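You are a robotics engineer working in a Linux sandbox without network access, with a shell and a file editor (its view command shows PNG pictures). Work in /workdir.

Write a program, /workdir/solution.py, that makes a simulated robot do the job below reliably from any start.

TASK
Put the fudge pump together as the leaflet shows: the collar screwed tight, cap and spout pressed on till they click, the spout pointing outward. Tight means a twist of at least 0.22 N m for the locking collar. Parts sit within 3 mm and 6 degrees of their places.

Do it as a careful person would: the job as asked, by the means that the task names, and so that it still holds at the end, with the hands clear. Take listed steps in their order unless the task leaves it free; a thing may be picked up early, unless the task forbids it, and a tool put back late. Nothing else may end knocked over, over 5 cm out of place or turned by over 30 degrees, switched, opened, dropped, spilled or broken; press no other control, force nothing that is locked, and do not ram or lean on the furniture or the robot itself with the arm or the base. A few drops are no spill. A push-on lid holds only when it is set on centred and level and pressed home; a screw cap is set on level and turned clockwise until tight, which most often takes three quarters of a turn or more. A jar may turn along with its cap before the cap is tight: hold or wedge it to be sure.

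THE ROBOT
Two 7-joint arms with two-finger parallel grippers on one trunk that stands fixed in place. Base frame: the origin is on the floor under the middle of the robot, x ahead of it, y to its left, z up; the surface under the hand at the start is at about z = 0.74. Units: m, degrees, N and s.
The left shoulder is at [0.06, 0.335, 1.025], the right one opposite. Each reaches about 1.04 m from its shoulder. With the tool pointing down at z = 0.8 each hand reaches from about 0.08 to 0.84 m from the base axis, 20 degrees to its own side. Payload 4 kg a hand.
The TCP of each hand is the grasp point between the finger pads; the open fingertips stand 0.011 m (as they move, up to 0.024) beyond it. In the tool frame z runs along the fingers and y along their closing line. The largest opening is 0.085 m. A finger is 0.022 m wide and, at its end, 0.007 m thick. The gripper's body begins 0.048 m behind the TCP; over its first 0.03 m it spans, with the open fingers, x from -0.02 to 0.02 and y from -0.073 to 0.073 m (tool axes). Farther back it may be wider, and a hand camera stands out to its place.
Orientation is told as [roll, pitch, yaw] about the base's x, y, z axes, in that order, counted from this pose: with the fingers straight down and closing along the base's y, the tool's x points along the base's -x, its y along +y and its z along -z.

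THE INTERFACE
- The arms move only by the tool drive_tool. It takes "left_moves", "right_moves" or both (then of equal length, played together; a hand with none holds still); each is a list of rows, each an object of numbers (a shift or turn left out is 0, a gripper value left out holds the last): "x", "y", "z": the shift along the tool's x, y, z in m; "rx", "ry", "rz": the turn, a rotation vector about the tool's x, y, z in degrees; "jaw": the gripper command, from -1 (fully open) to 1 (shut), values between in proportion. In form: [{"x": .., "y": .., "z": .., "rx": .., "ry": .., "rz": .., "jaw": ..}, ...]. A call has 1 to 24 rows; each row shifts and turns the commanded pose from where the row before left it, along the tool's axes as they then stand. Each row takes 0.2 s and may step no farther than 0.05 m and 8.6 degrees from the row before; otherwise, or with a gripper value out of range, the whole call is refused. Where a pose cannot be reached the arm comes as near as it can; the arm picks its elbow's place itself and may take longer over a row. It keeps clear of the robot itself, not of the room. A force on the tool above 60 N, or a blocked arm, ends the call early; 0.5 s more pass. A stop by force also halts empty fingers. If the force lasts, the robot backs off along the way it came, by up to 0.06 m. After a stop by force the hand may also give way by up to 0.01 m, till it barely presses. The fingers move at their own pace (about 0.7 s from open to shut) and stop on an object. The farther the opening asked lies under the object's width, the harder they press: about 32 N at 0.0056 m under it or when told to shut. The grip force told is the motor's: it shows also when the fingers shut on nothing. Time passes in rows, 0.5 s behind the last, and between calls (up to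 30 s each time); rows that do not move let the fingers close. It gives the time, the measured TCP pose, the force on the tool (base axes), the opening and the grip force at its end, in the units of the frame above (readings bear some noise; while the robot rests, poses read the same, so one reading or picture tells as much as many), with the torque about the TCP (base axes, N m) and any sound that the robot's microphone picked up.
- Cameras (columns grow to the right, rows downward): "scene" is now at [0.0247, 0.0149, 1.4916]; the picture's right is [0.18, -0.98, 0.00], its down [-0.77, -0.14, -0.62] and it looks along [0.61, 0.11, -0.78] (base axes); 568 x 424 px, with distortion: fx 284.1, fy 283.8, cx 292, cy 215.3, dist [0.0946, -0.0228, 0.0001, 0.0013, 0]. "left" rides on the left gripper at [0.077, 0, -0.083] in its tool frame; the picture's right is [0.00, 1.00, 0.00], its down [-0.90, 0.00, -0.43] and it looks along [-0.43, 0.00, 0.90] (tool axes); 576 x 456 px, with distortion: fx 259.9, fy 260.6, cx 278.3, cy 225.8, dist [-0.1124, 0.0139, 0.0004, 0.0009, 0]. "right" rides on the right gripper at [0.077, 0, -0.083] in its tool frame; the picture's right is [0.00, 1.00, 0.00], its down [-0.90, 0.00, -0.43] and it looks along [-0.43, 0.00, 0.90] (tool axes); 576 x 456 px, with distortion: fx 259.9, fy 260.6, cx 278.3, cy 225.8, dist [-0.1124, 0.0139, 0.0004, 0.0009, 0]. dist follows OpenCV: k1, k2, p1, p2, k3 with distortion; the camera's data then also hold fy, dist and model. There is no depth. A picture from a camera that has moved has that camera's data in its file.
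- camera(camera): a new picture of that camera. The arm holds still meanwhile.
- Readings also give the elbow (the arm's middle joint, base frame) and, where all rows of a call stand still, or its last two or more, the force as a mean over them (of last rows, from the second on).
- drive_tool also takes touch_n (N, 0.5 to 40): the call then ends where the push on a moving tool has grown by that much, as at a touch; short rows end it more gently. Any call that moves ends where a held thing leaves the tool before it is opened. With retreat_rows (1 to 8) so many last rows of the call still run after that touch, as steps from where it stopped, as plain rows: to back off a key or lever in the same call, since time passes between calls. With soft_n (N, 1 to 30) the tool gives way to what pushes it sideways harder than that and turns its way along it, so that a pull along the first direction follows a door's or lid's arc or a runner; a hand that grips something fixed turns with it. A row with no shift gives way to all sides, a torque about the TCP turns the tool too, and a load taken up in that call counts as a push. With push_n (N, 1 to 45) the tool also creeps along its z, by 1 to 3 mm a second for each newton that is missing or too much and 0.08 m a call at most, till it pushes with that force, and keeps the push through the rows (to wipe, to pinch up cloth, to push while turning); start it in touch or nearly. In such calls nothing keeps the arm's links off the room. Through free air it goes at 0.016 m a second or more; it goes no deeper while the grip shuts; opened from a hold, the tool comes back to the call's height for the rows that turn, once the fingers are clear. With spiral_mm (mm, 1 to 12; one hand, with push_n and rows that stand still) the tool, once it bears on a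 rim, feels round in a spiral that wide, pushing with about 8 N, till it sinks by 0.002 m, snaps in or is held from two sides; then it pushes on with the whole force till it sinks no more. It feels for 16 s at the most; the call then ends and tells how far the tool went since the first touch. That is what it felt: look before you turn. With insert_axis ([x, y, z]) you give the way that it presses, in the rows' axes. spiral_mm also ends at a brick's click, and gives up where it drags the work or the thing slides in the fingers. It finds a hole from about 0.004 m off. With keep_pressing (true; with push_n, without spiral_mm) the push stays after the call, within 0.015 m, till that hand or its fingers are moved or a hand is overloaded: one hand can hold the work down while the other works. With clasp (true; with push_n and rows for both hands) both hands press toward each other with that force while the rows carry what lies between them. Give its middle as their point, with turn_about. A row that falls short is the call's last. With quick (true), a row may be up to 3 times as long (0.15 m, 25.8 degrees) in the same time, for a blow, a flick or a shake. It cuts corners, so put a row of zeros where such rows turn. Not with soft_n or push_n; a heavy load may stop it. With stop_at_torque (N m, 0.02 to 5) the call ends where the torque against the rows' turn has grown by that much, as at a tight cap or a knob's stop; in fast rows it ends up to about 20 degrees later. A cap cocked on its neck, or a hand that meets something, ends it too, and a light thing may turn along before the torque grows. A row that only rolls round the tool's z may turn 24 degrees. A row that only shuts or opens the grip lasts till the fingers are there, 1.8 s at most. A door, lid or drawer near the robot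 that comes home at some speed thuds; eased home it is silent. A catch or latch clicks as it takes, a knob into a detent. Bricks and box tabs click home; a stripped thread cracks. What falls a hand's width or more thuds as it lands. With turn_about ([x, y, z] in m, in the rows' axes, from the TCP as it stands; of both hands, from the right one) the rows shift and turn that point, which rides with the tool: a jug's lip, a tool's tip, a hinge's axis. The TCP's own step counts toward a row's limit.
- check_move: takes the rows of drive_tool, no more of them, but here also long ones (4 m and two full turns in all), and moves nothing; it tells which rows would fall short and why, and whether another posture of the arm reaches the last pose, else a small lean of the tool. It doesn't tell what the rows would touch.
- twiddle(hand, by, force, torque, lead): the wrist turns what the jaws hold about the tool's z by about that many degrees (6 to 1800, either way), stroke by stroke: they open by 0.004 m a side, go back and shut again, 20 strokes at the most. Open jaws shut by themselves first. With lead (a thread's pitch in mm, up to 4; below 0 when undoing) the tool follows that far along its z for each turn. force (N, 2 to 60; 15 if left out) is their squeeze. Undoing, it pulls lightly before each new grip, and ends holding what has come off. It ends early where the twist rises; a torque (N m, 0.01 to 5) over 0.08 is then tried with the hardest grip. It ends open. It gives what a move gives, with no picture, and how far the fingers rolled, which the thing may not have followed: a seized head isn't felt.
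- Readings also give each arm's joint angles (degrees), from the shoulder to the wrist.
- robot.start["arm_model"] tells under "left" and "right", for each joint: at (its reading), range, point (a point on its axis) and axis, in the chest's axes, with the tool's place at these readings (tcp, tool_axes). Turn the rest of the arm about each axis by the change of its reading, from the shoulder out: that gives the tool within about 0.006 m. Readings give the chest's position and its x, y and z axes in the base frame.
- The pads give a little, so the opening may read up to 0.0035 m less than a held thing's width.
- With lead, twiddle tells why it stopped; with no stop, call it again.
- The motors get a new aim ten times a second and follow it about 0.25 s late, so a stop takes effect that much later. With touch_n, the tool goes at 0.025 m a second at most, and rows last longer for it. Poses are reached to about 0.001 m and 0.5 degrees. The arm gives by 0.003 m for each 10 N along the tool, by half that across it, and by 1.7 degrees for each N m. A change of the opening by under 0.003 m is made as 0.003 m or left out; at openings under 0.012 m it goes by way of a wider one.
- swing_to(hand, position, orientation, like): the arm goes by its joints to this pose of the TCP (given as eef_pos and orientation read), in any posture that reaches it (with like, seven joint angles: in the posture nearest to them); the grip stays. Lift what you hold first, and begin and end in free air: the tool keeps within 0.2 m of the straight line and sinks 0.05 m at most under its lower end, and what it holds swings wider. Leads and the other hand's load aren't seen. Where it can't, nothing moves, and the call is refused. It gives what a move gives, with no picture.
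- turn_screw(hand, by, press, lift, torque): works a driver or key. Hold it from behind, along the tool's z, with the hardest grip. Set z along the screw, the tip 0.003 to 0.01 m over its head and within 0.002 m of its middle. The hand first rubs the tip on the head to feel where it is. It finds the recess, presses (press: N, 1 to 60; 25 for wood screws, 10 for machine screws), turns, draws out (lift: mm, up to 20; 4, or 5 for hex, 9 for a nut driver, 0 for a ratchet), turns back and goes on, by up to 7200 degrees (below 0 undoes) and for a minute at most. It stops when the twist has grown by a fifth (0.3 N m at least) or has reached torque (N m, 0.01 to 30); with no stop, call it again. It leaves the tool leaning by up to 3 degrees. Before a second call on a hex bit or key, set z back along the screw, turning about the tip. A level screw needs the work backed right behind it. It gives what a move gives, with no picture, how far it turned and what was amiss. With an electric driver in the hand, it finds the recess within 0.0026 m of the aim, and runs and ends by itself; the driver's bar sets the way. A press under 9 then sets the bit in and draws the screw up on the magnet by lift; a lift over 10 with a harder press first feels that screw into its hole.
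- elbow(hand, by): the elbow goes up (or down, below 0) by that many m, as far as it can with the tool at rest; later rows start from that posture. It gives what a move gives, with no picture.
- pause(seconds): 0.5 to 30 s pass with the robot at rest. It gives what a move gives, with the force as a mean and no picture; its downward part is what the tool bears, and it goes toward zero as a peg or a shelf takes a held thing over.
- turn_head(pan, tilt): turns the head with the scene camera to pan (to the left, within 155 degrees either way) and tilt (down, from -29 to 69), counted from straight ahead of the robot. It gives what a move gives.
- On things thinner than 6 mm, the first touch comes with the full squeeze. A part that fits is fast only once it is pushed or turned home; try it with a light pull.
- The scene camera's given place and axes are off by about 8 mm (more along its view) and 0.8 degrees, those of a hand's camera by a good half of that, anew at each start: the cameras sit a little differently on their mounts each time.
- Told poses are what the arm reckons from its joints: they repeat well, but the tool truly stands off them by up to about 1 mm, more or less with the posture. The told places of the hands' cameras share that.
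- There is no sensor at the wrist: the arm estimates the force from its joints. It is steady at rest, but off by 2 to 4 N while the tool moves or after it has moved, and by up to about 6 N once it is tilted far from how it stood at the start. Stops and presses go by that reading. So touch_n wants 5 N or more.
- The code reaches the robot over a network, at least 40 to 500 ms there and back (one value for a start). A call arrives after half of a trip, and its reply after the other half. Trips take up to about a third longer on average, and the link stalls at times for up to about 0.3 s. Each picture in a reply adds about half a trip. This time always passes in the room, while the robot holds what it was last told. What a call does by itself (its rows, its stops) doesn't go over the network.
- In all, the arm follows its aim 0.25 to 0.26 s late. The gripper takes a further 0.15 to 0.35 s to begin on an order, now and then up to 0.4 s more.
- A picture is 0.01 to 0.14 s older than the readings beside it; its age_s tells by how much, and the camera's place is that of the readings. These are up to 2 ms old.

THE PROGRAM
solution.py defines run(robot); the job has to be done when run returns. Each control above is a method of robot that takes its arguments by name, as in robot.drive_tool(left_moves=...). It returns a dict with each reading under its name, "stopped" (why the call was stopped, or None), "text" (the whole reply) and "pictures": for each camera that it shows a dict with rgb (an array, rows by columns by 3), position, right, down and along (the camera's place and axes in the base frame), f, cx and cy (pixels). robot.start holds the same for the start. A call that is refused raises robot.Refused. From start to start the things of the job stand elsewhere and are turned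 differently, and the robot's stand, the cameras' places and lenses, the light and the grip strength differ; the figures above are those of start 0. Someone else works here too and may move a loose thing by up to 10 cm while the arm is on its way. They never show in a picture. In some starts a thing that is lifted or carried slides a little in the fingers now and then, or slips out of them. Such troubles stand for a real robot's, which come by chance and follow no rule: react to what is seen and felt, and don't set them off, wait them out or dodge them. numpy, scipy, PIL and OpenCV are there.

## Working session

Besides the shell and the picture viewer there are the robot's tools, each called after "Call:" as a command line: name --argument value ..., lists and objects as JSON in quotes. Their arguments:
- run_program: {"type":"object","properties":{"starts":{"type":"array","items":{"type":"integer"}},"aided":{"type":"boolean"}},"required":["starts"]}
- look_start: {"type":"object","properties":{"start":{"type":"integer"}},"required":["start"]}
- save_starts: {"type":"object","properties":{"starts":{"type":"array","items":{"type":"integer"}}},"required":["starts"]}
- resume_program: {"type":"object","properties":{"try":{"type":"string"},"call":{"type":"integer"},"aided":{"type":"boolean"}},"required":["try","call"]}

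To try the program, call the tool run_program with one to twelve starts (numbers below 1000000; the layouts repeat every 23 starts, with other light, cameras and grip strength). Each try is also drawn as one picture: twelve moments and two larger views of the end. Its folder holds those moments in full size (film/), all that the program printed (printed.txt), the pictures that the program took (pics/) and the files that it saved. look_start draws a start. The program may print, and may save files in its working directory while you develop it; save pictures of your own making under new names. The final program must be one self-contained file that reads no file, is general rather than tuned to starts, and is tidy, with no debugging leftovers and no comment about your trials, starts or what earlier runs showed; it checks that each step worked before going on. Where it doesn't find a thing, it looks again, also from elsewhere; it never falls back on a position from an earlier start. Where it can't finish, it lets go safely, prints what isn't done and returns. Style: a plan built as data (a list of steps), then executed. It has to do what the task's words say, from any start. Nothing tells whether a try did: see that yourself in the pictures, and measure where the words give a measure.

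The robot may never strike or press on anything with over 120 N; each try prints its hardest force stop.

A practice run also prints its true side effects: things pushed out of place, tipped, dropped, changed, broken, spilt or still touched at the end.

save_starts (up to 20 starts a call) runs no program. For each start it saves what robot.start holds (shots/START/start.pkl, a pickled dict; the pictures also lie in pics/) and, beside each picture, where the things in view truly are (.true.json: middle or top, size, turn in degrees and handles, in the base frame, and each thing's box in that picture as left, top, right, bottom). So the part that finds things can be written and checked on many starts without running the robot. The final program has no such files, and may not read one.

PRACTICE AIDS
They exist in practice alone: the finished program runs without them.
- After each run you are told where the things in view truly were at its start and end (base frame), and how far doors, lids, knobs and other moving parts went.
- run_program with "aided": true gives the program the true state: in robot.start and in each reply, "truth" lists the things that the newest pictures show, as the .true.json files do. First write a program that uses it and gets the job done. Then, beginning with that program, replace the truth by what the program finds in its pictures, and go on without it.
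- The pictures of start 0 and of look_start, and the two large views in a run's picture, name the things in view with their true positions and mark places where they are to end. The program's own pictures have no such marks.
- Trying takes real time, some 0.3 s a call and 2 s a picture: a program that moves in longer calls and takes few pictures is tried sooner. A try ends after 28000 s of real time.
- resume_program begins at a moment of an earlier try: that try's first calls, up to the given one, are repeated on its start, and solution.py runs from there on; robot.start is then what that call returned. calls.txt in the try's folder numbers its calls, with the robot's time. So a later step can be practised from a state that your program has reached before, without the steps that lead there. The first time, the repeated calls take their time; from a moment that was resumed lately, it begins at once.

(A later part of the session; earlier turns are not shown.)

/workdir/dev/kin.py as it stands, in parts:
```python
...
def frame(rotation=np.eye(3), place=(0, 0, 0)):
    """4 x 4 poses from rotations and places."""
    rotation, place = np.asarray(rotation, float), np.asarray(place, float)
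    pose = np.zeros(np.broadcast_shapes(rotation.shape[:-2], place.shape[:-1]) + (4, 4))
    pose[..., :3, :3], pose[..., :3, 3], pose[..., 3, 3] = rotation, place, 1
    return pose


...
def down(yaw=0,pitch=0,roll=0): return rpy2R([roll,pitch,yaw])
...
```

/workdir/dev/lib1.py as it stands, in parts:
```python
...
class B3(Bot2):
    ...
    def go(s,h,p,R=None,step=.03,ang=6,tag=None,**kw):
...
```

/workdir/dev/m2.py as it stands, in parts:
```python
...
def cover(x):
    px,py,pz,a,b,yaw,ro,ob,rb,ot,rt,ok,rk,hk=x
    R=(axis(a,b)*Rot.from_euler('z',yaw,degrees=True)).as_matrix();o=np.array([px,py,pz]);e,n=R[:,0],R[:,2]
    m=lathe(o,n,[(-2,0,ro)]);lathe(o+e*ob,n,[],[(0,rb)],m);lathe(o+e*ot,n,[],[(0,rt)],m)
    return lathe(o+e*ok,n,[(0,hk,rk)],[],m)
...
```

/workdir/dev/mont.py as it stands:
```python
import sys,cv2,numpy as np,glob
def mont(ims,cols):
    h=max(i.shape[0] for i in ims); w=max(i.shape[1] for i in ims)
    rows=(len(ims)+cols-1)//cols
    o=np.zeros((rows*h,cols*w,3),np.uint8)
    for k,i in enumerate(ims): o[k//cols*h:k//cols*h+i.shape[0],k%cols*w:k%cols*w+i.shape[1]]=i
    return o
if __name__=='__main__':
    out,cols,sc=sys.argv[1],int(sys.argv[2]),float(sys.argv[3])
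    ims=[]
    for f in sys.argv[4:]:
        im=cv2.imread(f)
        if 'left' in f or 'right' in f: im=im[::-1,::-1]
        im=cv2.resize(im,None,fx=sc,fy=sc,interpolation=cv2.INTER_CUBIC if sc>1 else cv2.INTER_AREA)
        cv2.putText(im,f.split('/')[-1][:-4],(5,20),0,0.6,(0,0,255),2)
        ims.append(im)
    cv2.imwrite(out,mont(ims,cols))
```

View /workdir/pics/a.png

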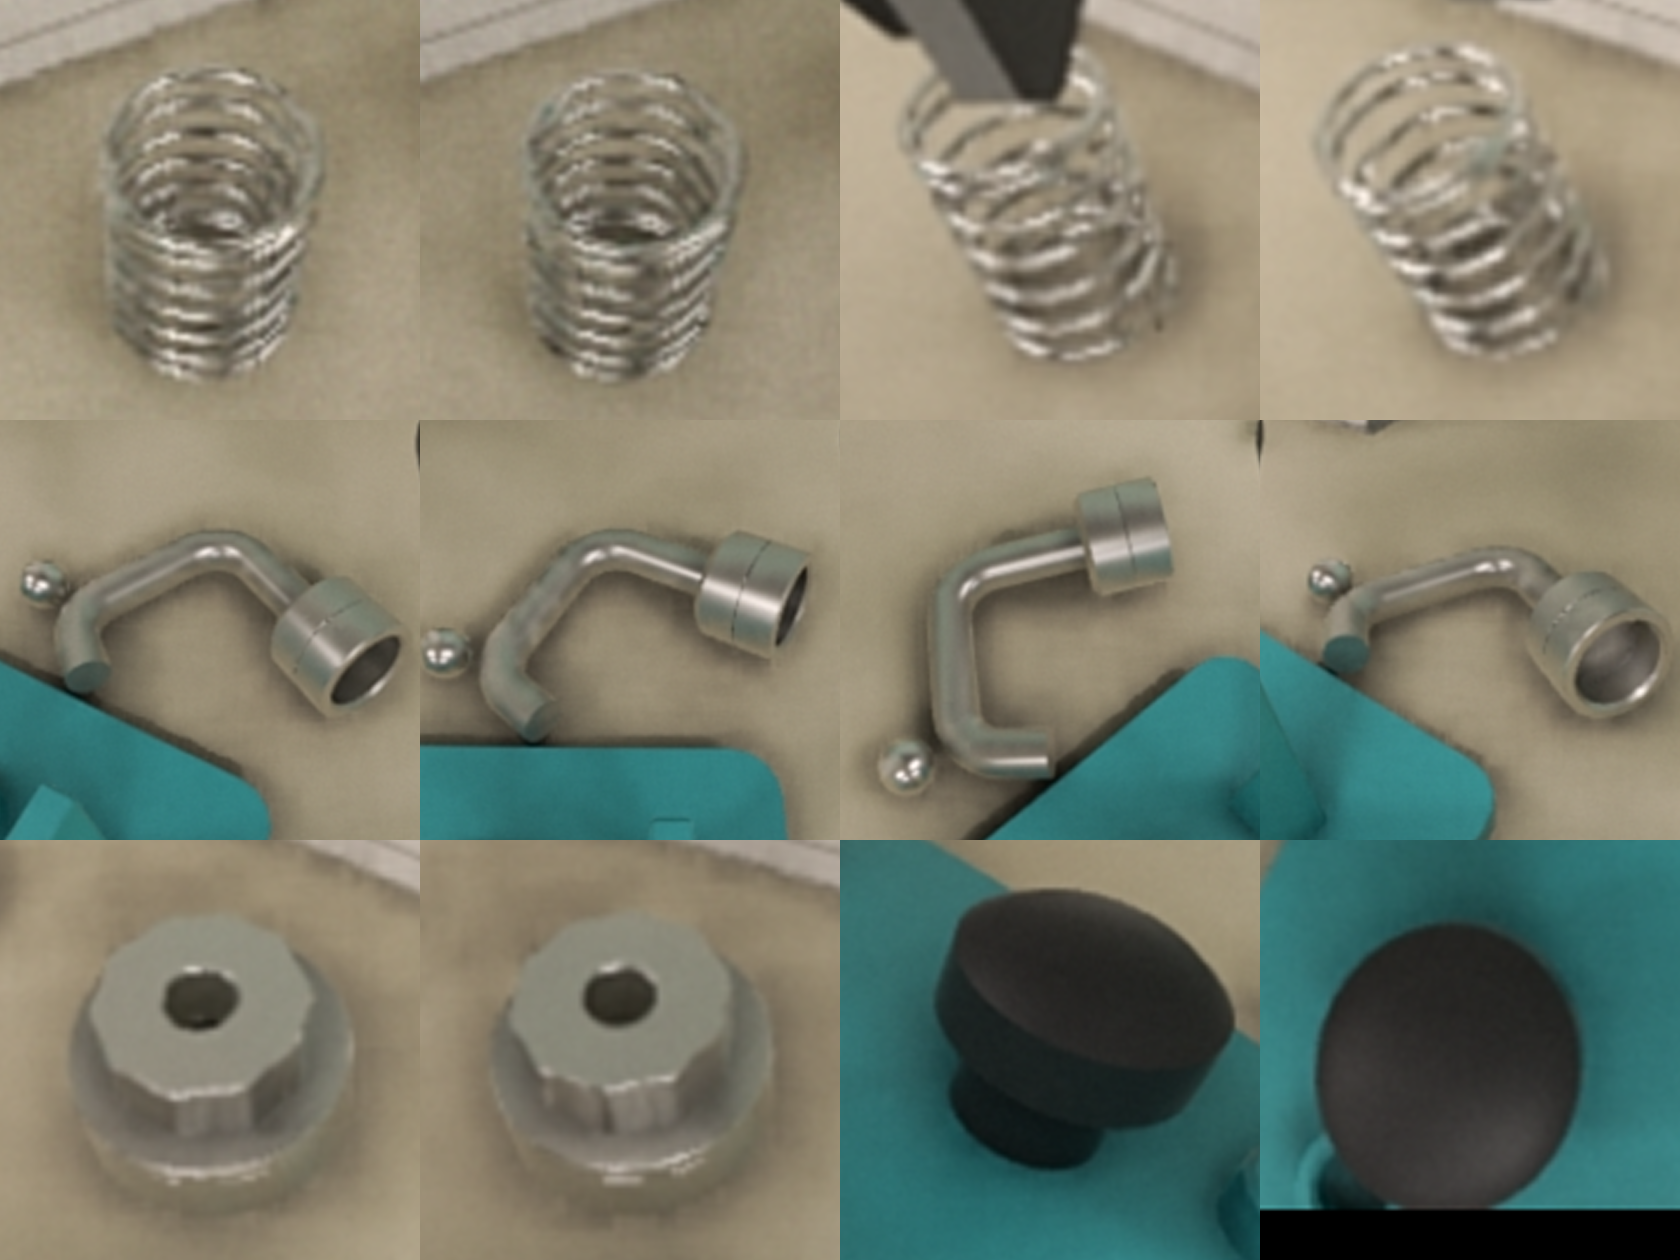

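```bash
mkdir -p /workdir/src; cd /workdir/src; cat > 00_geometry.py <<'EOF'
from dataclasses import dataclass, field
from itertools import product

import cv2
import numpy as np
from scipy.spatial.transform import Rotation

X, Y, Z = np.eye(3)
MM = 0.001
TABLE = 0.740
BOARD = 8 * MM
OPEN = 85 * MM


# ---------------------------------------------------------------- geometry

def turn(axis, angle):
    """Rotation matrices about unit axes, by angles in degrees."""
    vector = np.asarray(axis, float) * np.asarray(angle, float)[..., None]
    return Rotation.from_rotvec(vector.reshape(-1, 3), degrees=True).as_matrix().reshape(vector.shape + (3,))


def frame(rotation=np.eye(3), place=(0, 0, 0)):
    """4 x 4 poses from rotations and places."""
    rotation, place = np.asarray(rotation, float), np.asarray(place, float)
    pose = np.zeros(np.broadcast_shapes(rotation.shape[:-2], place.shape[:-1]) + (4, 4))
    pose[..., :3, :3], pose[..., :3, 3], pose[..., 3, 3] = rotation, place, 1
    return pose


def shift(by):
    return frame(place=by)


def spin(angle):
    return frame(turn(Z, angle))


def inverse(pose):
    return np.linalg.inv(pose)


def carry(pose, points):
    """Points (n x 3) taken along by one pose or by a stack of poses."""
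    return points @ np.swapaxes(pose[..., :3, :3], -1, -2) + pose[..., None, :3, 3]


def unit(vectors):
    return vectors / (np.linalg.norm(vectors, axis=-1, keepdims=True) + 1e-12)


def tilt(pose):
    """Angle between a pose's z and the vertical."""
    return np.degrees(np.arccos(np.clip(pose[..., 2, 2], -1, 1)))


def heading(vector):
    return np.degrees(np.arctan2(vector[..., 1], vector[..., 0]))


def wrapped(angle):
    return (angle + 180) % 360 - 180


def aligned(source, target):
    """The least rotation that takes one unit vector to another."""
    axis = np.cross(source, target)
    size = np.linalg.norm(axis)
    return turn(axis / size if size > 1e-9 else X, np.degrees(np.arctan2(size, source @ target)))


def levelled(pose):
    return frame(aligned(pose[:3, 2], Z) @ pose[:3, :3], pose[:3, 3])


def nudged(pose, step, pivot):
    """Poses shifted by step[:3] and turned by the rotation vector step[3:] about their own point pivot."""
    rotation = turn(step[..., 3:], np.degrees(1)) @ pose[..., :3, :3]
    return frame(rotation, pose[..., :3, 3] + step[..., :3] + (pose[..., :3, :3] - rotation) @ pivot)


def leaning(bearing, lean):
    """Tool axes with the camera's side toward bearing and the fingers swung that way from straight down."""
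    return turn(Z, bearing) @ turn(Y, -np.asarray(lean, float)) @ np.diag([1.0, -1, -1])


def spread(count):
    """Directions spread evenly over the sphere, from the top down."""
    k = np.arange(count) + 0.5
    z = 1 - 2 * k / count
    return np.c_[np.sqrt(1 - z * z) * np.cos(2.39996 * k), np.sqrt(1 - z * z) * np.sin(2.39996 * k), z]


EOF
cat > 10_shapes.py <<'EOF'
# ---------------------------------------------------------------- what the things look like

class Shape:
    """Solids and visible edges of a rigid thing in its own frame. The builders take millimetres.

    An edge sample is a point, a tangent and a radius: with a radius, the edge is the outline of a round
    surface about that point and tangent, and so moves with the viewpoint.
    """
    SIGHTS = spread(400)

    def __init__(self, colour="plain", spacing=3.0):
        self.colour, self.spacing = colour, spacing
        self.edges = np.zeros((0, 7))
        self.solids = []
        self.sketches = {}

    def _samples(self, points, tangents, radius=0.0):
        tangents = np.broadcast_to(unit(np.asarray(tangents, float)), points.shape)
        for signed in {radius, -radius}:
            self.edges = np.r_[self.edges, np.c_[points * MM, tangents, np.full(len(points), signed * MM)]]
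        return self

    def _solid(self, kind, centre, half, rotation=np.eye(3)):
        self.solids.append((kind, frame(rotation, np.multiply(centre, MM)), np.multiply(half, MM)))
        return self

    def line(self, a, b, radius=0.0):
        a, b = np.asarray(a, float), np.asarray(b, float)
        count = max(1, round(np.linalg.norm(b - a) / self.spacing))
        return self._samples(a + np.outer((np.arange(count) + 0.5) / count, b - a), b - a, radius)

    def rim(self, z, radius, x=0, y=0, wire=0.0):
        spokes = turn(Z, np.linspace(0, 360, max(16, round(6.3 * radius / self.spacing)), endpoint=False)) @ X
        return self._samples(spokes * radius + (x, y, z), np.cross(Z, spokes), wire)

    def drum(self, low, high, radius, x=0, y=0, rims=(0, 1)):
        for end in rims:
            self.rim((low, high)[end], radius, x, y)
        return self.pipe([(x, y, low), (x, y, high)], radius)

    def pipe(self, path, radius):
        path = np.asarray(path, float)
        for a, b in zip(path, path[1:]):
            self._solid("drum", (a + b) / 2, (radius, radius, np.linalg.norm(b - a) / 2), aligned(Z, unit(b - a)))
            self.line(a, b, radius)
        return self

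    def ball(self, radius):
        self._samples(np.tile(Z * radius, (20, 1)), spread(40)[:20], radius)
        return self._solid("ball", Z * radius, (radius,) * 3)

    def coil(self, height, radius, wire, turns):
        share = np.linspace(0, 1, round(turns * 24))
        spokes = turn(Z, 360 * turns * share) @ X
        path = spokes * radius + np.outer(wire + share * (height - 2 * wire), Z)
        self._samples(path, np.gradient(path, axis=0), wire)
        self.rim(wire, radius, wire=wire).rim(height - wire, radius, wire=wire)
        return self._solid("cage", Z * height / 2, (radius + wire, radius + wire, height / 2))

    def block(self, x, y, z):
        corners = [(x[0], y[0], z[1]), (x[1], y[0], z[1]), (x[1], y[1], z[1]), (x[0], y[1], z[1])]
        for a, b in zip(corners, corners[1:] + corners[:1]):
            self.line(a, b)
        return self._solid("block", np.mean([x, y, z], 1), np.ptp([x, y, z], axis=1) / 2)

    def join(self, other, pose):
        moved = np.c_[carry(pose, other.edges[:, :3]), other.edges[:, 3:6] @ pose[:3, :3].T, other.edges[:, 6]]
        self.edges = np.r_[self.edges, moved]
        self.solids += [(kind, pose @ place, half) for kind, place, half in other.solids]
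        return self

    def hulls(self):
        """Points on the surface of each solid."""
        circle = turn(Z, np.arange(0, 360, 22.5)) @ X
        forms = {"block": np.array(list(product((-1, 1), np.linspace(-1, 1, 5), (-1, 1)))), "ball": spread(40)}
        return [carry(place, forms.get(kind, np.r_[circle - Z, circle, circle + Z]) * half)
                for kind, place, half in self.solids]

    def skin(self):
        return np.concatenate(self.hulls())

    def hides(self, points, eye):
        """Which points lie behind this shape's round solids for an eye."""
        hidden = np.zeros(len(points), bool)
        for kind, place, half in self.solids:
            if kind == "drum":
                start = (points - place[:3, 3]) @ place[:3, :3]
                way = (eye - points) @ place[:3, :3] + 1e-12
                radius, reach = half[0] - 0.4 * MM, half[2] - 0.2 * MM
                a, b = (way[:, :2] ** 2).sum(1), (start[:, :2] * way[:, :2]).sum(1)
                square = b * b - a * ((start[:, :2] ** 2).sum(1) - radius ** 2)
                root = np.sqrt(np.maximum(square, 0))
                ends = np.sort([(-reach - start[:, 2]) / way[:, 2], (reach - start[:, 2]) / way[:, 2]], axis=0)
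                entry = np.maximum(np.maximum((-b - root) / a, ends[0]), 0)
                hidden |= (square > 0) & (entry < np.minimum((root - b) / a, ends[1]))
        return hidden

    def outline(self, eye):
        """Points and tangents of the edges that an eye sees."""
        points, tangents, radius = self.edges[:, :3], self.edges[:, 3:6], self.edges[:, 6:]
        sight = eye - points
        across = sight - tangents * (sight * tangents).sum(1, keepdims=True)
        sine = np.minimum(np.abs(radius) / (np.linalg.norm(across, axis=1, keepdims=True) + 1e-9), 1)
        across = unit(across)
        points = points + np.abs(radius) * sine * across + radius * np.sqrt(1 - sine ** 2) * np.cross(tangents, across)
        seen = ~self.hides(points, eye) & (np.abs((unit(sight) * tangents).sum(1)) < 0.95)
        return points[seen], tangents[seen]

    def sketch(self, eyes, count):
        """For each eye, so many samples of the outline from the nearest stock viewpoint."""
        middle = self.edges[:, :3].mean(0)
        sights, which = np.unique(np.argmax((eyes - middle).astype("f") @ self.SIGHTS.T.astype("f"), 1),
                                  return_inverse=True)
        for sight in sights:
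            if (sight, count) not in self.sketches:
                samples = np.hstack(self.outline(middle + 0.25 * self.SIGHTS[sight]))
                self.sketches[sight, count] = samples[np.linspace(0, len(samples) - 1, count).astype(int)].astype("f")
        return np.array([self.sketches[sight, count] for sight in sights])[which]

    def distance(self, points):
        """Signed distance from points to the solids."""
        least = np.full(points.shape[:-1], np.inf)
        for kind, place, half in self.solids:
            local = np.abs((points - place[:3, 3]) @ place[:3, :3])
            if kind == "block":
                beyond = local - half
            elif kind == "ball":
                beyond = np.linalg.norm(local, axis=-1, keepdims=True) - half[0]
            else:
                beyond = np.stack([np.hypot(local[..., 0], local[..., 1]) - half[0], local[..., 2] - half[2]], -1)
            least = np.minimum(least, np.linalg.norm(np.maximum(beyond, 0), axis=-1) + np.minimum(beyond.max(-1), 0))
        return least


def leaflet_shape():
    """A tent card: x runs from the middle of its front foot to the back."""
    sheet = Shape(spacing=10).block((0, 292), (-210, 210), (-2, 0))
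    for row in (8, 93, 178, 263):
        sheet.line((row, -202, 0), (row, 202, 0))
    for column, low in ((-202, 8), (-101, 93), (0, 93), (101, 8), (202, 8), (-67, 8)):
        sheet.line((low, column, 0), (93 if column == -67 else 263, column, 0))
    card = Shape().join(sheet, frame(turn(Y, -65)))
    return card._solid("block", (150, 0, 125), (2, 210, 132), turn(Y, -14))


BODY = (Shape(spacing=4).drum(0, 8, 58).drum(8, 96, 21.7, -12, rims=()).drum(96, 100, 27.4, -12)
        .drum(100, 116, 22.2, -12, rims=(1,)).rim(116, 17.4, -12).drum(8, 114, 10.5, 34, rims=(1,)).rim(114, 7.5, 34))
LARGE_BALL, SMALL_BALL = Shape().ball(9), Shape().ball(7)
SPRING = Shape().coil(50, 15.6, 1.1, 6)
PLUNGER = Shape().drum(0, 18, 16.9).drum(18, 117, 6, rims=(1,))
COVER = Shape(spacing=5).drum(0, 3, 70, rims=(1,)).rim(3, 22.6, -6.5).rim(3, 11, 39.5).drum(3, 19, 7.3, -54.5)
COLLAR = Shape().drum(0, 19, 27).drum(19, 34, 19.3, rims=(1,)).rim(34, 6.4)
RING = Shape("yellow").drum(0, 14, 13).rim(14, 6.5).rim(0, 6.5)
CAP = Shape("dark").drum(0, 18, 11.3, rims=(0,)).drum(18, 29, 18.8)
SPOUT = (Shape().drum(0, 21.5, 14.5).rim(0, 11).rim(12, 14.5)
         .pipe([(0, 0, 21.5), (0, 0, 53), (3, 0, 60.5), (10, 0, 63.5), (46, 0, 63.5), (53, 0, 60.5), (56, 0, 53),
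                (56, 0, 42)], 6.2))
SMALL_BOARD = (Shape("teal", 8).block((-110, 110), (-80, 80), (0, 8)).block((77, 81), (33, 49), (8, 64))
               .drum(8, 13, 19, -75, 36).drum(8, 14, 5, -9, 41).drum(8, 16, 10, 45, 41).drum(8, 14, 9, -75, -49)
               .drum(8, 14, 8, -25, -49).drum(8, 14, 5, 25, -49).drum(8, 14, 5, 75, -49))
LARGE_BOARD = (Shape("teal", 8).block((-115, 115), (-85, 85), (0, 8)).block((-82, -2), (33, 39), (8, 16))
               .block((-82, -2), (-39, -33), (8, 16)).drum(8, 22, 22, 73, 45).drum(8, 18, 12, 73, -41))
LEAFLET = leaflet_shape()


def fingertip(opening):
    """How far the fingertips stand beyond the TCP."""
    return np.interp(opening, [0, 0.02, 0.04, 0.06, OPEN], [0.0241, 0.0242, 0.0225, 0.0189, 0.011])


def hand_pieces(opening):
    """Points on each convex piece of the gripper in the tool frame; the two pads come first."""
    y, tip = opening / 2 / MM, fingertip(opening) / MM
    bend = np.interp(opening, [0, OPEN], [0, 1])
    knee = np.array([54 + 9 * bend, -62 - 22 * bend])
    profiles = [(11, [(y, tip), (y + 7, tip), (y + 13, tip - 37), (y, tip - 37)]),
                (13.5, [(y + 1, tip - 37), (y + 15, tip - 33), (y + 32, tip - 49), (y + 24, tip - 59)]),
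                (19.5, [(y + 1, tip - 41), (y + 14, tip - 41), (20, -79), (6, -73)]),
                (13.5, [(y + 19, tip - 48), (y + 32, tip - 49), knee + (8, 0), knee - (8, 4)]),
                (20, [(0, -48), (24, -48), (37, -78), (0, -78)])]
    pieces = []
    for half, corners in profiles:
        corners = np.array(corners, float)
        ring = np.concatenate([np.linspace(a, b, int(np.linalg.norm(b - a) / 12) + 1, endpoint=False)
                               for a, b in zip(corners, np.roll(corners, -1, 0))])
        side = np.array([(x, *point) for x in (-half, 0, half) for point in ring]) * MM
        pieces += [side, side * (1, -1, 1)]
    return pieces


EOF
cat > 20_vision.py <<'EOF'
# ---------------------------------------------------------------- seeing

MOUNT = frame(np.array([[0, 1, 0], [-0.9032, 0, -0.4293], [-0.4293, 0, 0.9032]]).T, (0.077, 0, -0.083))
FINGER_EDGES = MM * np.array([
    [7.55, -42.6, 11, -4.62, -42.6, 11], [-11, -42.6, 5.07, -11, -42.6, -25.08],
    [11.58, -42.64, 10.46, 0.35, -42.47, 10.9], [17.32, -33.28, -62.64, 17.35, -38.42, -56.61],
    [12.36, -71.61, -53.29, 12.14, -73.03, -44.11], [10.51, -7.97, -48.69, 10.71, -2.62, -50.2],
    [7.08, -55.78, -22.16, 6.87, -55.89, -10.24], [7.54, -67.7, -34.19, 7.46, -62.29, -32.24],
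    [-11.23, -61.23, -42.13, -11.84, -60.15, -53.25]]).reshape(-1, 2, 3)


def blurred(image, sigma):
    return cv2.GaussianBlur(image, (0, 0), sigma)


def grown(mask, by):
    return cv2.dilate(mask.astype(np.uint8), cv2.getStructuringElement(cv2.MORPH_ELLIPSE, (2 * by + 1,) * 2)) > 0


def sampled(image, pixels):
    """Bilinear samples of an image at complex pixel places (a two-dimensional array)."""
    return cv2.remap(image, pixels.real.astype("f"), pixels.imag.astype("f"), cv2.INTER_LINEAR)


class Lens:
    """Projection from a camera's frame to pixels, as complex numbers: column + row * j."""

    def __init__(self, picture):
        self.focus = (picture["f"], picture.get("fy", picture["f"]))
        self.centre = complex(picture["cx"], picture["cy"])
        self.distortion = [float(k) for k in picture.get("dist", [0] * 5)]

    def pixels(self, points):
        k1, k2, p1, p2, k3 = self.distortion
        depth = np.maximum(points[..., 2], 0.005)
        x, y = np.clip(points[..., 0] / depth, -3, 3), np.clip(points[..., 1] / depth, -3, 3)
        r2 = x * x + y * y
        scale = 1 + r2 * (k1 + r2 * (k2 + r2 * k3)) + 2 * (p1 * y + p2 * x)
        return self.focus[0] * (x * scale + p2 * r2) + 1j * self.focus[1] * (y * scale + p1 * r2) + self.centre

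    def edges(self, points, tangents):
        """Pixels of edge samples, and the edges' unit normals there."""
        pixels = self.pixels(points)
        along = self.pixels(points + 1e-4 * tangents) - pixels
        return pixels, -1j * along / (np.abs(along) + 1e-12)

    def slopes(self, points, normals, pivot):
        """How far edge samples move along their normals as the thing shifts and turns about pivot."""
        pixels = self.pixels(points)
        slope = np.stack([((self.pixels(points + 1e-5 * axis) - pixels) / (normals + 1e-12)).real / 1e-5
                          for axis in (X, Y, Z)], 1)
        return slope, np.cross(points - pivot, slope)


def calibrated_mount(pictures):
    """The camera's pose in the tool frame, from the outline of the open fingers in its pictures."""
    lens = Lens(pictures[0])
    grey = np.median([picture["rgb"].mean(2) for picture in pictures], 0).astype("f")
    ends = np.r_[FINGER_EDGES, FINGER_EDGES[:, ::-1] * (1, -1, 1)]
    points = np.linspace(ends[:, 0], ends[:, 1], 10, axis=1).reshape(-1, 3)
    tangents = np.repeat(unit(ends[:, 1] - ends[:, 0]), 10, 0)
    offsets = np.array(list(product(range(-12, 13), range(-12, 13), range(-15, 16, 3)))) * MM
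    pixels, normals = lens.edges(carry(inverse(MOUNT), points) + offsets[:, None], tangents @ MOUNT[:3, :3])
    soft = blurred(np.log(grey + 10), 2)
    contrast = np.tanh(sampled(soft, pixels + 4 * normals) - sampled(soft, pixels - 4 * normals)).mean(1)
    seen, grey = shift(offsets[np.argmax(contrast)]) @ inverse(MOUNT), blurred(grey, 0.7)
    drift = np.zeros(6)
    for reach in (8, 6, 4, 3, 2.5, 2.5):
        local = carry(seen, points)
        pixels, normals = lens.edges(local, tangents @ seen[:3, :3].T)
        steps = np.arange(-reach, reach + 0.1, 0.25)
        rise = np.subtract(*[sampled(grey, pixels[:, None] + normals[:, None] * (steps + d)) for d in (0.75, -0.75)])
        peak, top = rise.argmax(1), rise.max(1)
        mass = np.maximum(rise - 0.6 * top[:, None], 0) * (np.abs(steps - steps[peak, None]) < 1.6)
        good = (top > 12) & (np.abs(steps[peak]) < reach) & (pixels.real > 3) & (pixels.imag < len(grey) - 4)
        step = robust_step(np.hstack(lens.slopes(local, normals, np.zeros(3))), mass @ steps / (mass.sum(1) + 1e-9),
                           good / 0.4 ** 2, reach / 8, np.repeat([0.006, 0.006], 3), drift)
        seen, drift = frame(turn(step[3:], np.degrees(1)), step[:3]) @ seen, drift + step
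    return inverse(seen)


def robust_step(slopes, misses, weights, scale, sigmas, drift):
    """The pose change that best closes the misses, with outliers played down and a prior on the total drift."""
    step, prior = np.zeros(6), np.diag(1 / np.square(sigmas))
    for slack in (4, 2, 1, 1, 1):
        weighted = slopes.T * (weights / (1 + ((misses - slopes @ step) / (scale * slack)) ** 2))
        step = np.linalg.solve(weighted @ slopes + prior, weighted @ misses - prior @ drift)
    return step


class View:
    """One picture of a hand camera, with its place and its edge maps."""

    def __init__(self, picture, tool, mount, opening):
        self.lens, self.tool, self.pose = Lens(picture), tool, tool @ mount
        image = blurred(picture["rgb"].astype("f"), 0.7)
        self.dx, self.dy = (cv2.Sobel(image, -1, *order, scale=1 / 8) for order in ((1, 0), (0, 1)))
        xx, yy, xy = (blurred((a * b).mean(2), 0.7) for a, b in ((self.dx,) * 2, (self.dy,) * 2, (self.dx, self.dy)))
        self.faint = max(3.0, 2.5 * float(np.sqrt(np.median(xx + yy))))
        self.grain = np.dstack([xx - yy, 2 * xy, xx + yy]) / (xx + yy + self.faint ** 2)[..., None]
        red, green, blue = np.moveaxis(image, 2, 0)
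        teal = (red < 0.65 * green) & (blue > 0.7 * green)
        yellow = (blue < 0.5 * green) & (red > 0.9 * green) & (red > 70)
        self.colours = {"teal": grown(teal, 2), "yellow": grown(yellow, 2), "plain": grown(~teal & ~yellow, 2),
                        "dark": grown(cv2.erode(np.uint8(image.max(2) < 95), np.ones((5, 5))), 5)}
        self.hand = self.covered([carry(tool, piece) for piece in hand_pieces(opening)], 4)
        self.hand[[0, 1, -2, -1]] = self.hand[:, [0, 1, -2, -1]] = True
        self.free = ~self.hand

    def covered(self, hulls, margin):
        mask = np.zeros(self.dx.shape[:2], np.uint8)
        for hull in hulls:
            local = carry(inverse(self.pose), hull)
            pixels = self.lens.pixels(local[local[:, 2] > 0.005])
            if len(pixels) > 2:
                cv2.fillConvexPoly(mask, cv2.convexHull(np.int32(np.round(np.c_[pixels.real, pixels.imag]))), 1)
        return grown(mask, margin)

    def exclude(self, things):
        """From now on, pay no heed to what these things cover."""
        hulls = [carry(thing.pose, hull) for thing in things for hull in thing.shape.hulls()]
        self.free = ~self.hand & ~self.covered(hulls, 2)
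        return self

    def at(self, image, pixels):
        rows, columns = image.shape[:2]
        return image[np.clip(pixels.imag + 0.5, 0, rows - 1).astype(int),
                     np.clip(pixels.real + 0.5, 0, columns - 1).astype(int)]

    def evidence(self, colour, blur):
        """Per pixel: edge direction (two channels), edge strength, and whether the pixel counts."""
        grain = self.grain * (self.colours[colour] & self.free)[..., None]
        return np.dstack([blurred(grain, blur) if blur else grain, self.free.astype("f")])

    def probe(self, shape, pose, reach):
        """Slopes, misses and weights of a shape's edges against the nearest edges in the picture."""
        relative = inverse(self.pose) @ pose
        points, tangents = shape.outline(inverse(relative)[:3, 3])
        points = carry(relative, points)
        pixels, normals = self.lens.edges(points, tangents @ relative[:3, :3].T)
        free = self.at(self.free, pixels)
        if not free.any():
            return np.zeros((0, 3)), np.zeros((0, 3)), np.zeros(0), np.zeros(0)
        points, pixels, normals = points[free], pixels[free], normals[free]
        steps = np.arange(-reach - 0.5, reach + 0.6, 0.5)
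        line = pixels[:, None] + normals[:, None] * steps
        slant = (sampled(self.dx, line) + 1j * sampled(self.dy, line)) * np.conj(normals)[:, None, None]
        across, along = np.sqrt((slant.real ** 2).mean(2)), np.sqrt((slant.imag ** 2).mean(2))
        before, here, after = across[:, :-2], across[:, 1:-1], across[:, 2:]
        usable = self.at(self.free & self.colours[shape.colour], line[:, 1:-1])
        peaks = (here > before) & (here >= after) & (here > 1.5 * along[:, 1:-1]) & usable
        best = np.argmax(peaks * np.sqrt(here) * np.exp(-(steps[1:-1] / reach) ** 2), 1)
        before, here, after, found = (a[np.arange(len(best)), best] for a in (before, here, after, peaks))
        misses = steps[1:-1][best] + 0.25 * np.clip((after - before) / (2 * here - before - after + 1e-6), -1, 1)
        slopes = self.lens.slopes(points, normals, np.zeros(3))[0] @ self.pose[:3, :3].T
        return slopes, carry(self.pose, points), misses, found * here ** 2 / (here ** 2 + self.faint ** 2)


def likeness(shape, poses, views, blur, count=48):
    """How well a shape's outline matches the pictures, for many poses at once: 0 by chance, 1 at best."""
    total, seen = np.zeros(len(poses)), np.zeros(len(poses))
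    middles = carry(poses, shape.edges[:, :3].mean(0, keepdims=True))[:, 0]
    for view in views:
        evidence = view.evidence(shape.colour, blur)
        centre = view.lens.pixels(carry(inverse(view.pose), middles))
        inside = np.flatnonzero((np.abs(centre.real - view.lens.centre.real) < 380)
                                & (np.abs(centre.imag - view.lens.centre.imag) < 320))
        for chunk in np.array_split(inside, len(inside) // 2000 + 1) if len(inside) else ():
            relative = (inverse(view.pose) @ poses[chunk]).astype("f")
            samples = shape.sketch(-(relative[:, None, :3, 3] @ relative[:, :3, :3])[:, 0], count)
            points = carry(relative, samples[..., :3])
            tangents = samples[..., 3:] @ np.swapaxes(relative[:, :3, :3], 1, 2)
            u, v = (tangents[..., k] * points[..., 2] - points[..., k] * tangents[..., 2] for k in (0, 1))
            found = sampled(evidence, view.lens.pixels(points))
            total[chunk] += ((found[..., 0] * (v * v - u * u) - found[..., 1] * 2 * u * v)
                             / (u * u + v * v + 1e-12)).mean(1)
            seen[chunk] += found[..., 3].mean(1)
    return total / (seen + 0.15 * len(views) ** 0.5)


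def refined(shape, pose, views, sigmas, reaches=(4, 3, 2, 2, 1.5), pivot=None):
    """The pose that lays a shape's edges on those in the pictures; sigmas (mm, degrees) say how far it may go."""
    pivot = shape.edges[:, :3].mean(0) if pivot is None else pivot
    sigmas, drift = np.r_[np.multiply(sigmas[:3], MM), np.radians(sigmas[3:])], np.zeros(6)
    for reach in reaches:
        slopes, points, misses, weights = map(np.concatenate, zip(*[view.probe(shape, pose, reach) for view in views]))
        slopes = np.c_[slopes, np.cross(points - carry(pose, pivot[None]), slopes)]
        step = robust_step(slopes, misses, weights / 2, reach / 3, sigmas, drift)
        pose, drift = nudged(pose, step, pivot), drift + step
    return pose


def agreement(shape, pose, views):
    """The share of a shape's visible edges that have a like edge close by in the pictures."""
    misses, weights = map(np.concatenate, list(zip(*[view.probe(shape, pose, 2) for view in views]))[2:])
    return float((weights * np.exp(-(misses / 1.2) ** 2)).sum() / (len(weights) + 0.15 * len(shape.edges)))


EOF
cat > /workdir/dev/load.py <<'EOF'
import glob,pickle,time,sys
for f in sorted(glob.glob('/workdir/src/*.py')): exec(compile(open(f).read(),f,'exec'))
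np.set_printoptions(precision=2,suppress=True,linewidth=200)
sys.path.insert(0,'/workdir/dev')
from mont import mont
def rpy2R(o): return Rotation.from_euler('xyz',o,degrees=True).as_matrix()@np.diag([-1.,1,-1])
def logviews(run,start,mode='eef'):
    L=[e for e in pickle.load(open(f'/workdir/runs/{run}/log.pkl','rb')) if e[1]!='scene']
    M={}
    for h in('left','right'):
        ps=[e[2] for e in L if e[1]==h and e[4][h+'_gripper_width']>.0845]
        if len(ps)<3: ps=[pickle.load(open(f'/workdir/shots/{start}/start.pkl','rb'))['pictures'][h]]
        M[h]=calibrated_mount(ps[:8])
    out=[]
    for n,c,p,t,r in L:
        T=frame(rpy2R(r[c+'_orientation']),r[c+'_eef_pos']) if mode=='eef' else frame(np.c_[p['right'],p['down'],p['along']],p['position'])@inverse(MOUNT)
        v=View(p,T,M[c],r[c+'_gripper_width']); v.rgb=p['rgb']; v.truth=t or []; v.side=c; v.w=r[c+'_gripper_width']; out.append(v)
    return out,M
def draw(v,items,X0=None,half=.05,size=420,mask=False):
    im=np.ascontiguousarray(v.rgb[...,::-1]).copy()
    if mask: im[~v.free]=im[~v.free]*.7+np.array([60,0,60])
    if X0 is None: c=v.rgb.shape[1]/2+.5j*v.rgb.shape[0]; s=size/v.rgb.shape[1]; wh=(size,int(v.rgb.shape[0]*s))
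    else:
        l=carry(inverse(v.pose),np.array([X0])); c=v.lens.pixels(l)[0]; s=size/2/(half/l[0,2]*260); wh=(size,size)
    o=wh[0]/2+.5j*wh[1]
    im=cv2.warpAffine(im,np.array([[-s,0,o.real+s*c.real],[0,-s,o.imag+s*c.imag]]),wh,flags=cv2.INTER_CUBIC)
    for sh,pose in items:
        rel=inverse(v.pose)@pose; P,_=sh.outline(inverse(rel)[:3,3]); q=v.lens.pixels(carry(rel,P)); q=q[v.at(~v.hand,q)]
        for u in o-s*(q-c): cv2.circle(im,(int(u.real*8),int(u.imag*8)),9,(0,0,255),-1,cv2.LINE_AA,3)
    return im
EOF
cd /workdir; cat > /tmp/t.py <<'EOF'
exec(open('/workdir/dev/load.py').read())
seg,MM_=pickle.load(open('dev/grip.pkl','rb'))
for s in (0,3,9,12):
    t=time.time(); V,M=logviews(f'017_start{s}',s)
    for k,h in enumerate(M): print(s,h,(M[h][:3,3]-MOUNT[:3,3])*1e3,Rotation.from_matrix(M[h][:3,:3]@MOUNT[:3,:3].T).as_rotvec(degrees=True),'old',MM_[2*s+k]*np.r_[[1e3]*3,[57.3]*3])
    print(time.time()-t,[round(v.faint,1) for v in V])
ims=[draw(V[1],[],size=576,mask=True)]
V,M=logviews('009_start1',1)
for i in (0,2,6,7,9): ims.append(draw(V[i],[],size=576,mask=True)); print(V[i].w)
cv2.imwrite('pics/a.png',mont(ims,3))
EOF
python /tmp/t.py
```

```text
0 left [-6.58 -0.36  5.21] [-0.07  0.41  0.08] old [-6.55 -0.35  5.27 -0.06  0.35  0.08]
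0 right [-1.22 -1.27  1.64] [-0.39  0.36  0.03] old [-1.22 -1.29  1.65 -0.38  0.33  0.04]
0.5106871128082275 [3.0, 3.0, 3.0, 3.0, 3.0, 3.0, 3.0, 3.0]
3 left [-1.08  2.33 -3.66] [-0.24 -0.09  0.18] old [-1.09  2.32 -3.61 -0.24 -0.13  0.15]
3 right [ 2.3  -4.17  1.53] [ 0.3  -0.06 -0.5 ] old [ 2.26 -4.18  1.47  0.28 -0.01 -0.49]
0.47403955459594727 [3.0, 3.0, 3.0, 3.0, 3.0, 3.0, 3.0, 3.0]
9 left [-1.4   2.46 -3.06] [-0.16  0.21 -0.1 ] old [-1.42  2.37 -3.   -0.21  0.17 -0.12]
9 right [-4.59 -0.22 -1.98] [-0.19  0.15 -0.04] old [-4.59 -0.18 -1.97 -0.18  0.14 -0.03]
0.40539073944091797 [3.0, 3.0, 3.0, 3.0, 3.0, 3.0, 3.0, 3.0]
12 left [-3.76  2.54 -1.08] [-0.25  0.22 -0.21] old [-3.76  2.63 -1.   -0.21  0.16 -0.2 ]
12 right [-1.83 -0.97 -1.67] [ 0.09 -0.12 -0.16] old [-1.89 -1.   -1.7   0.08 -0.09 -0.17]
0.40712642669677734 [3.0, 3.0, 3.0, 3.0, 3.0, 3.0, 3.0, 3.0]
0.0238
0.0148
0.0299
0.0392
0.0392
```

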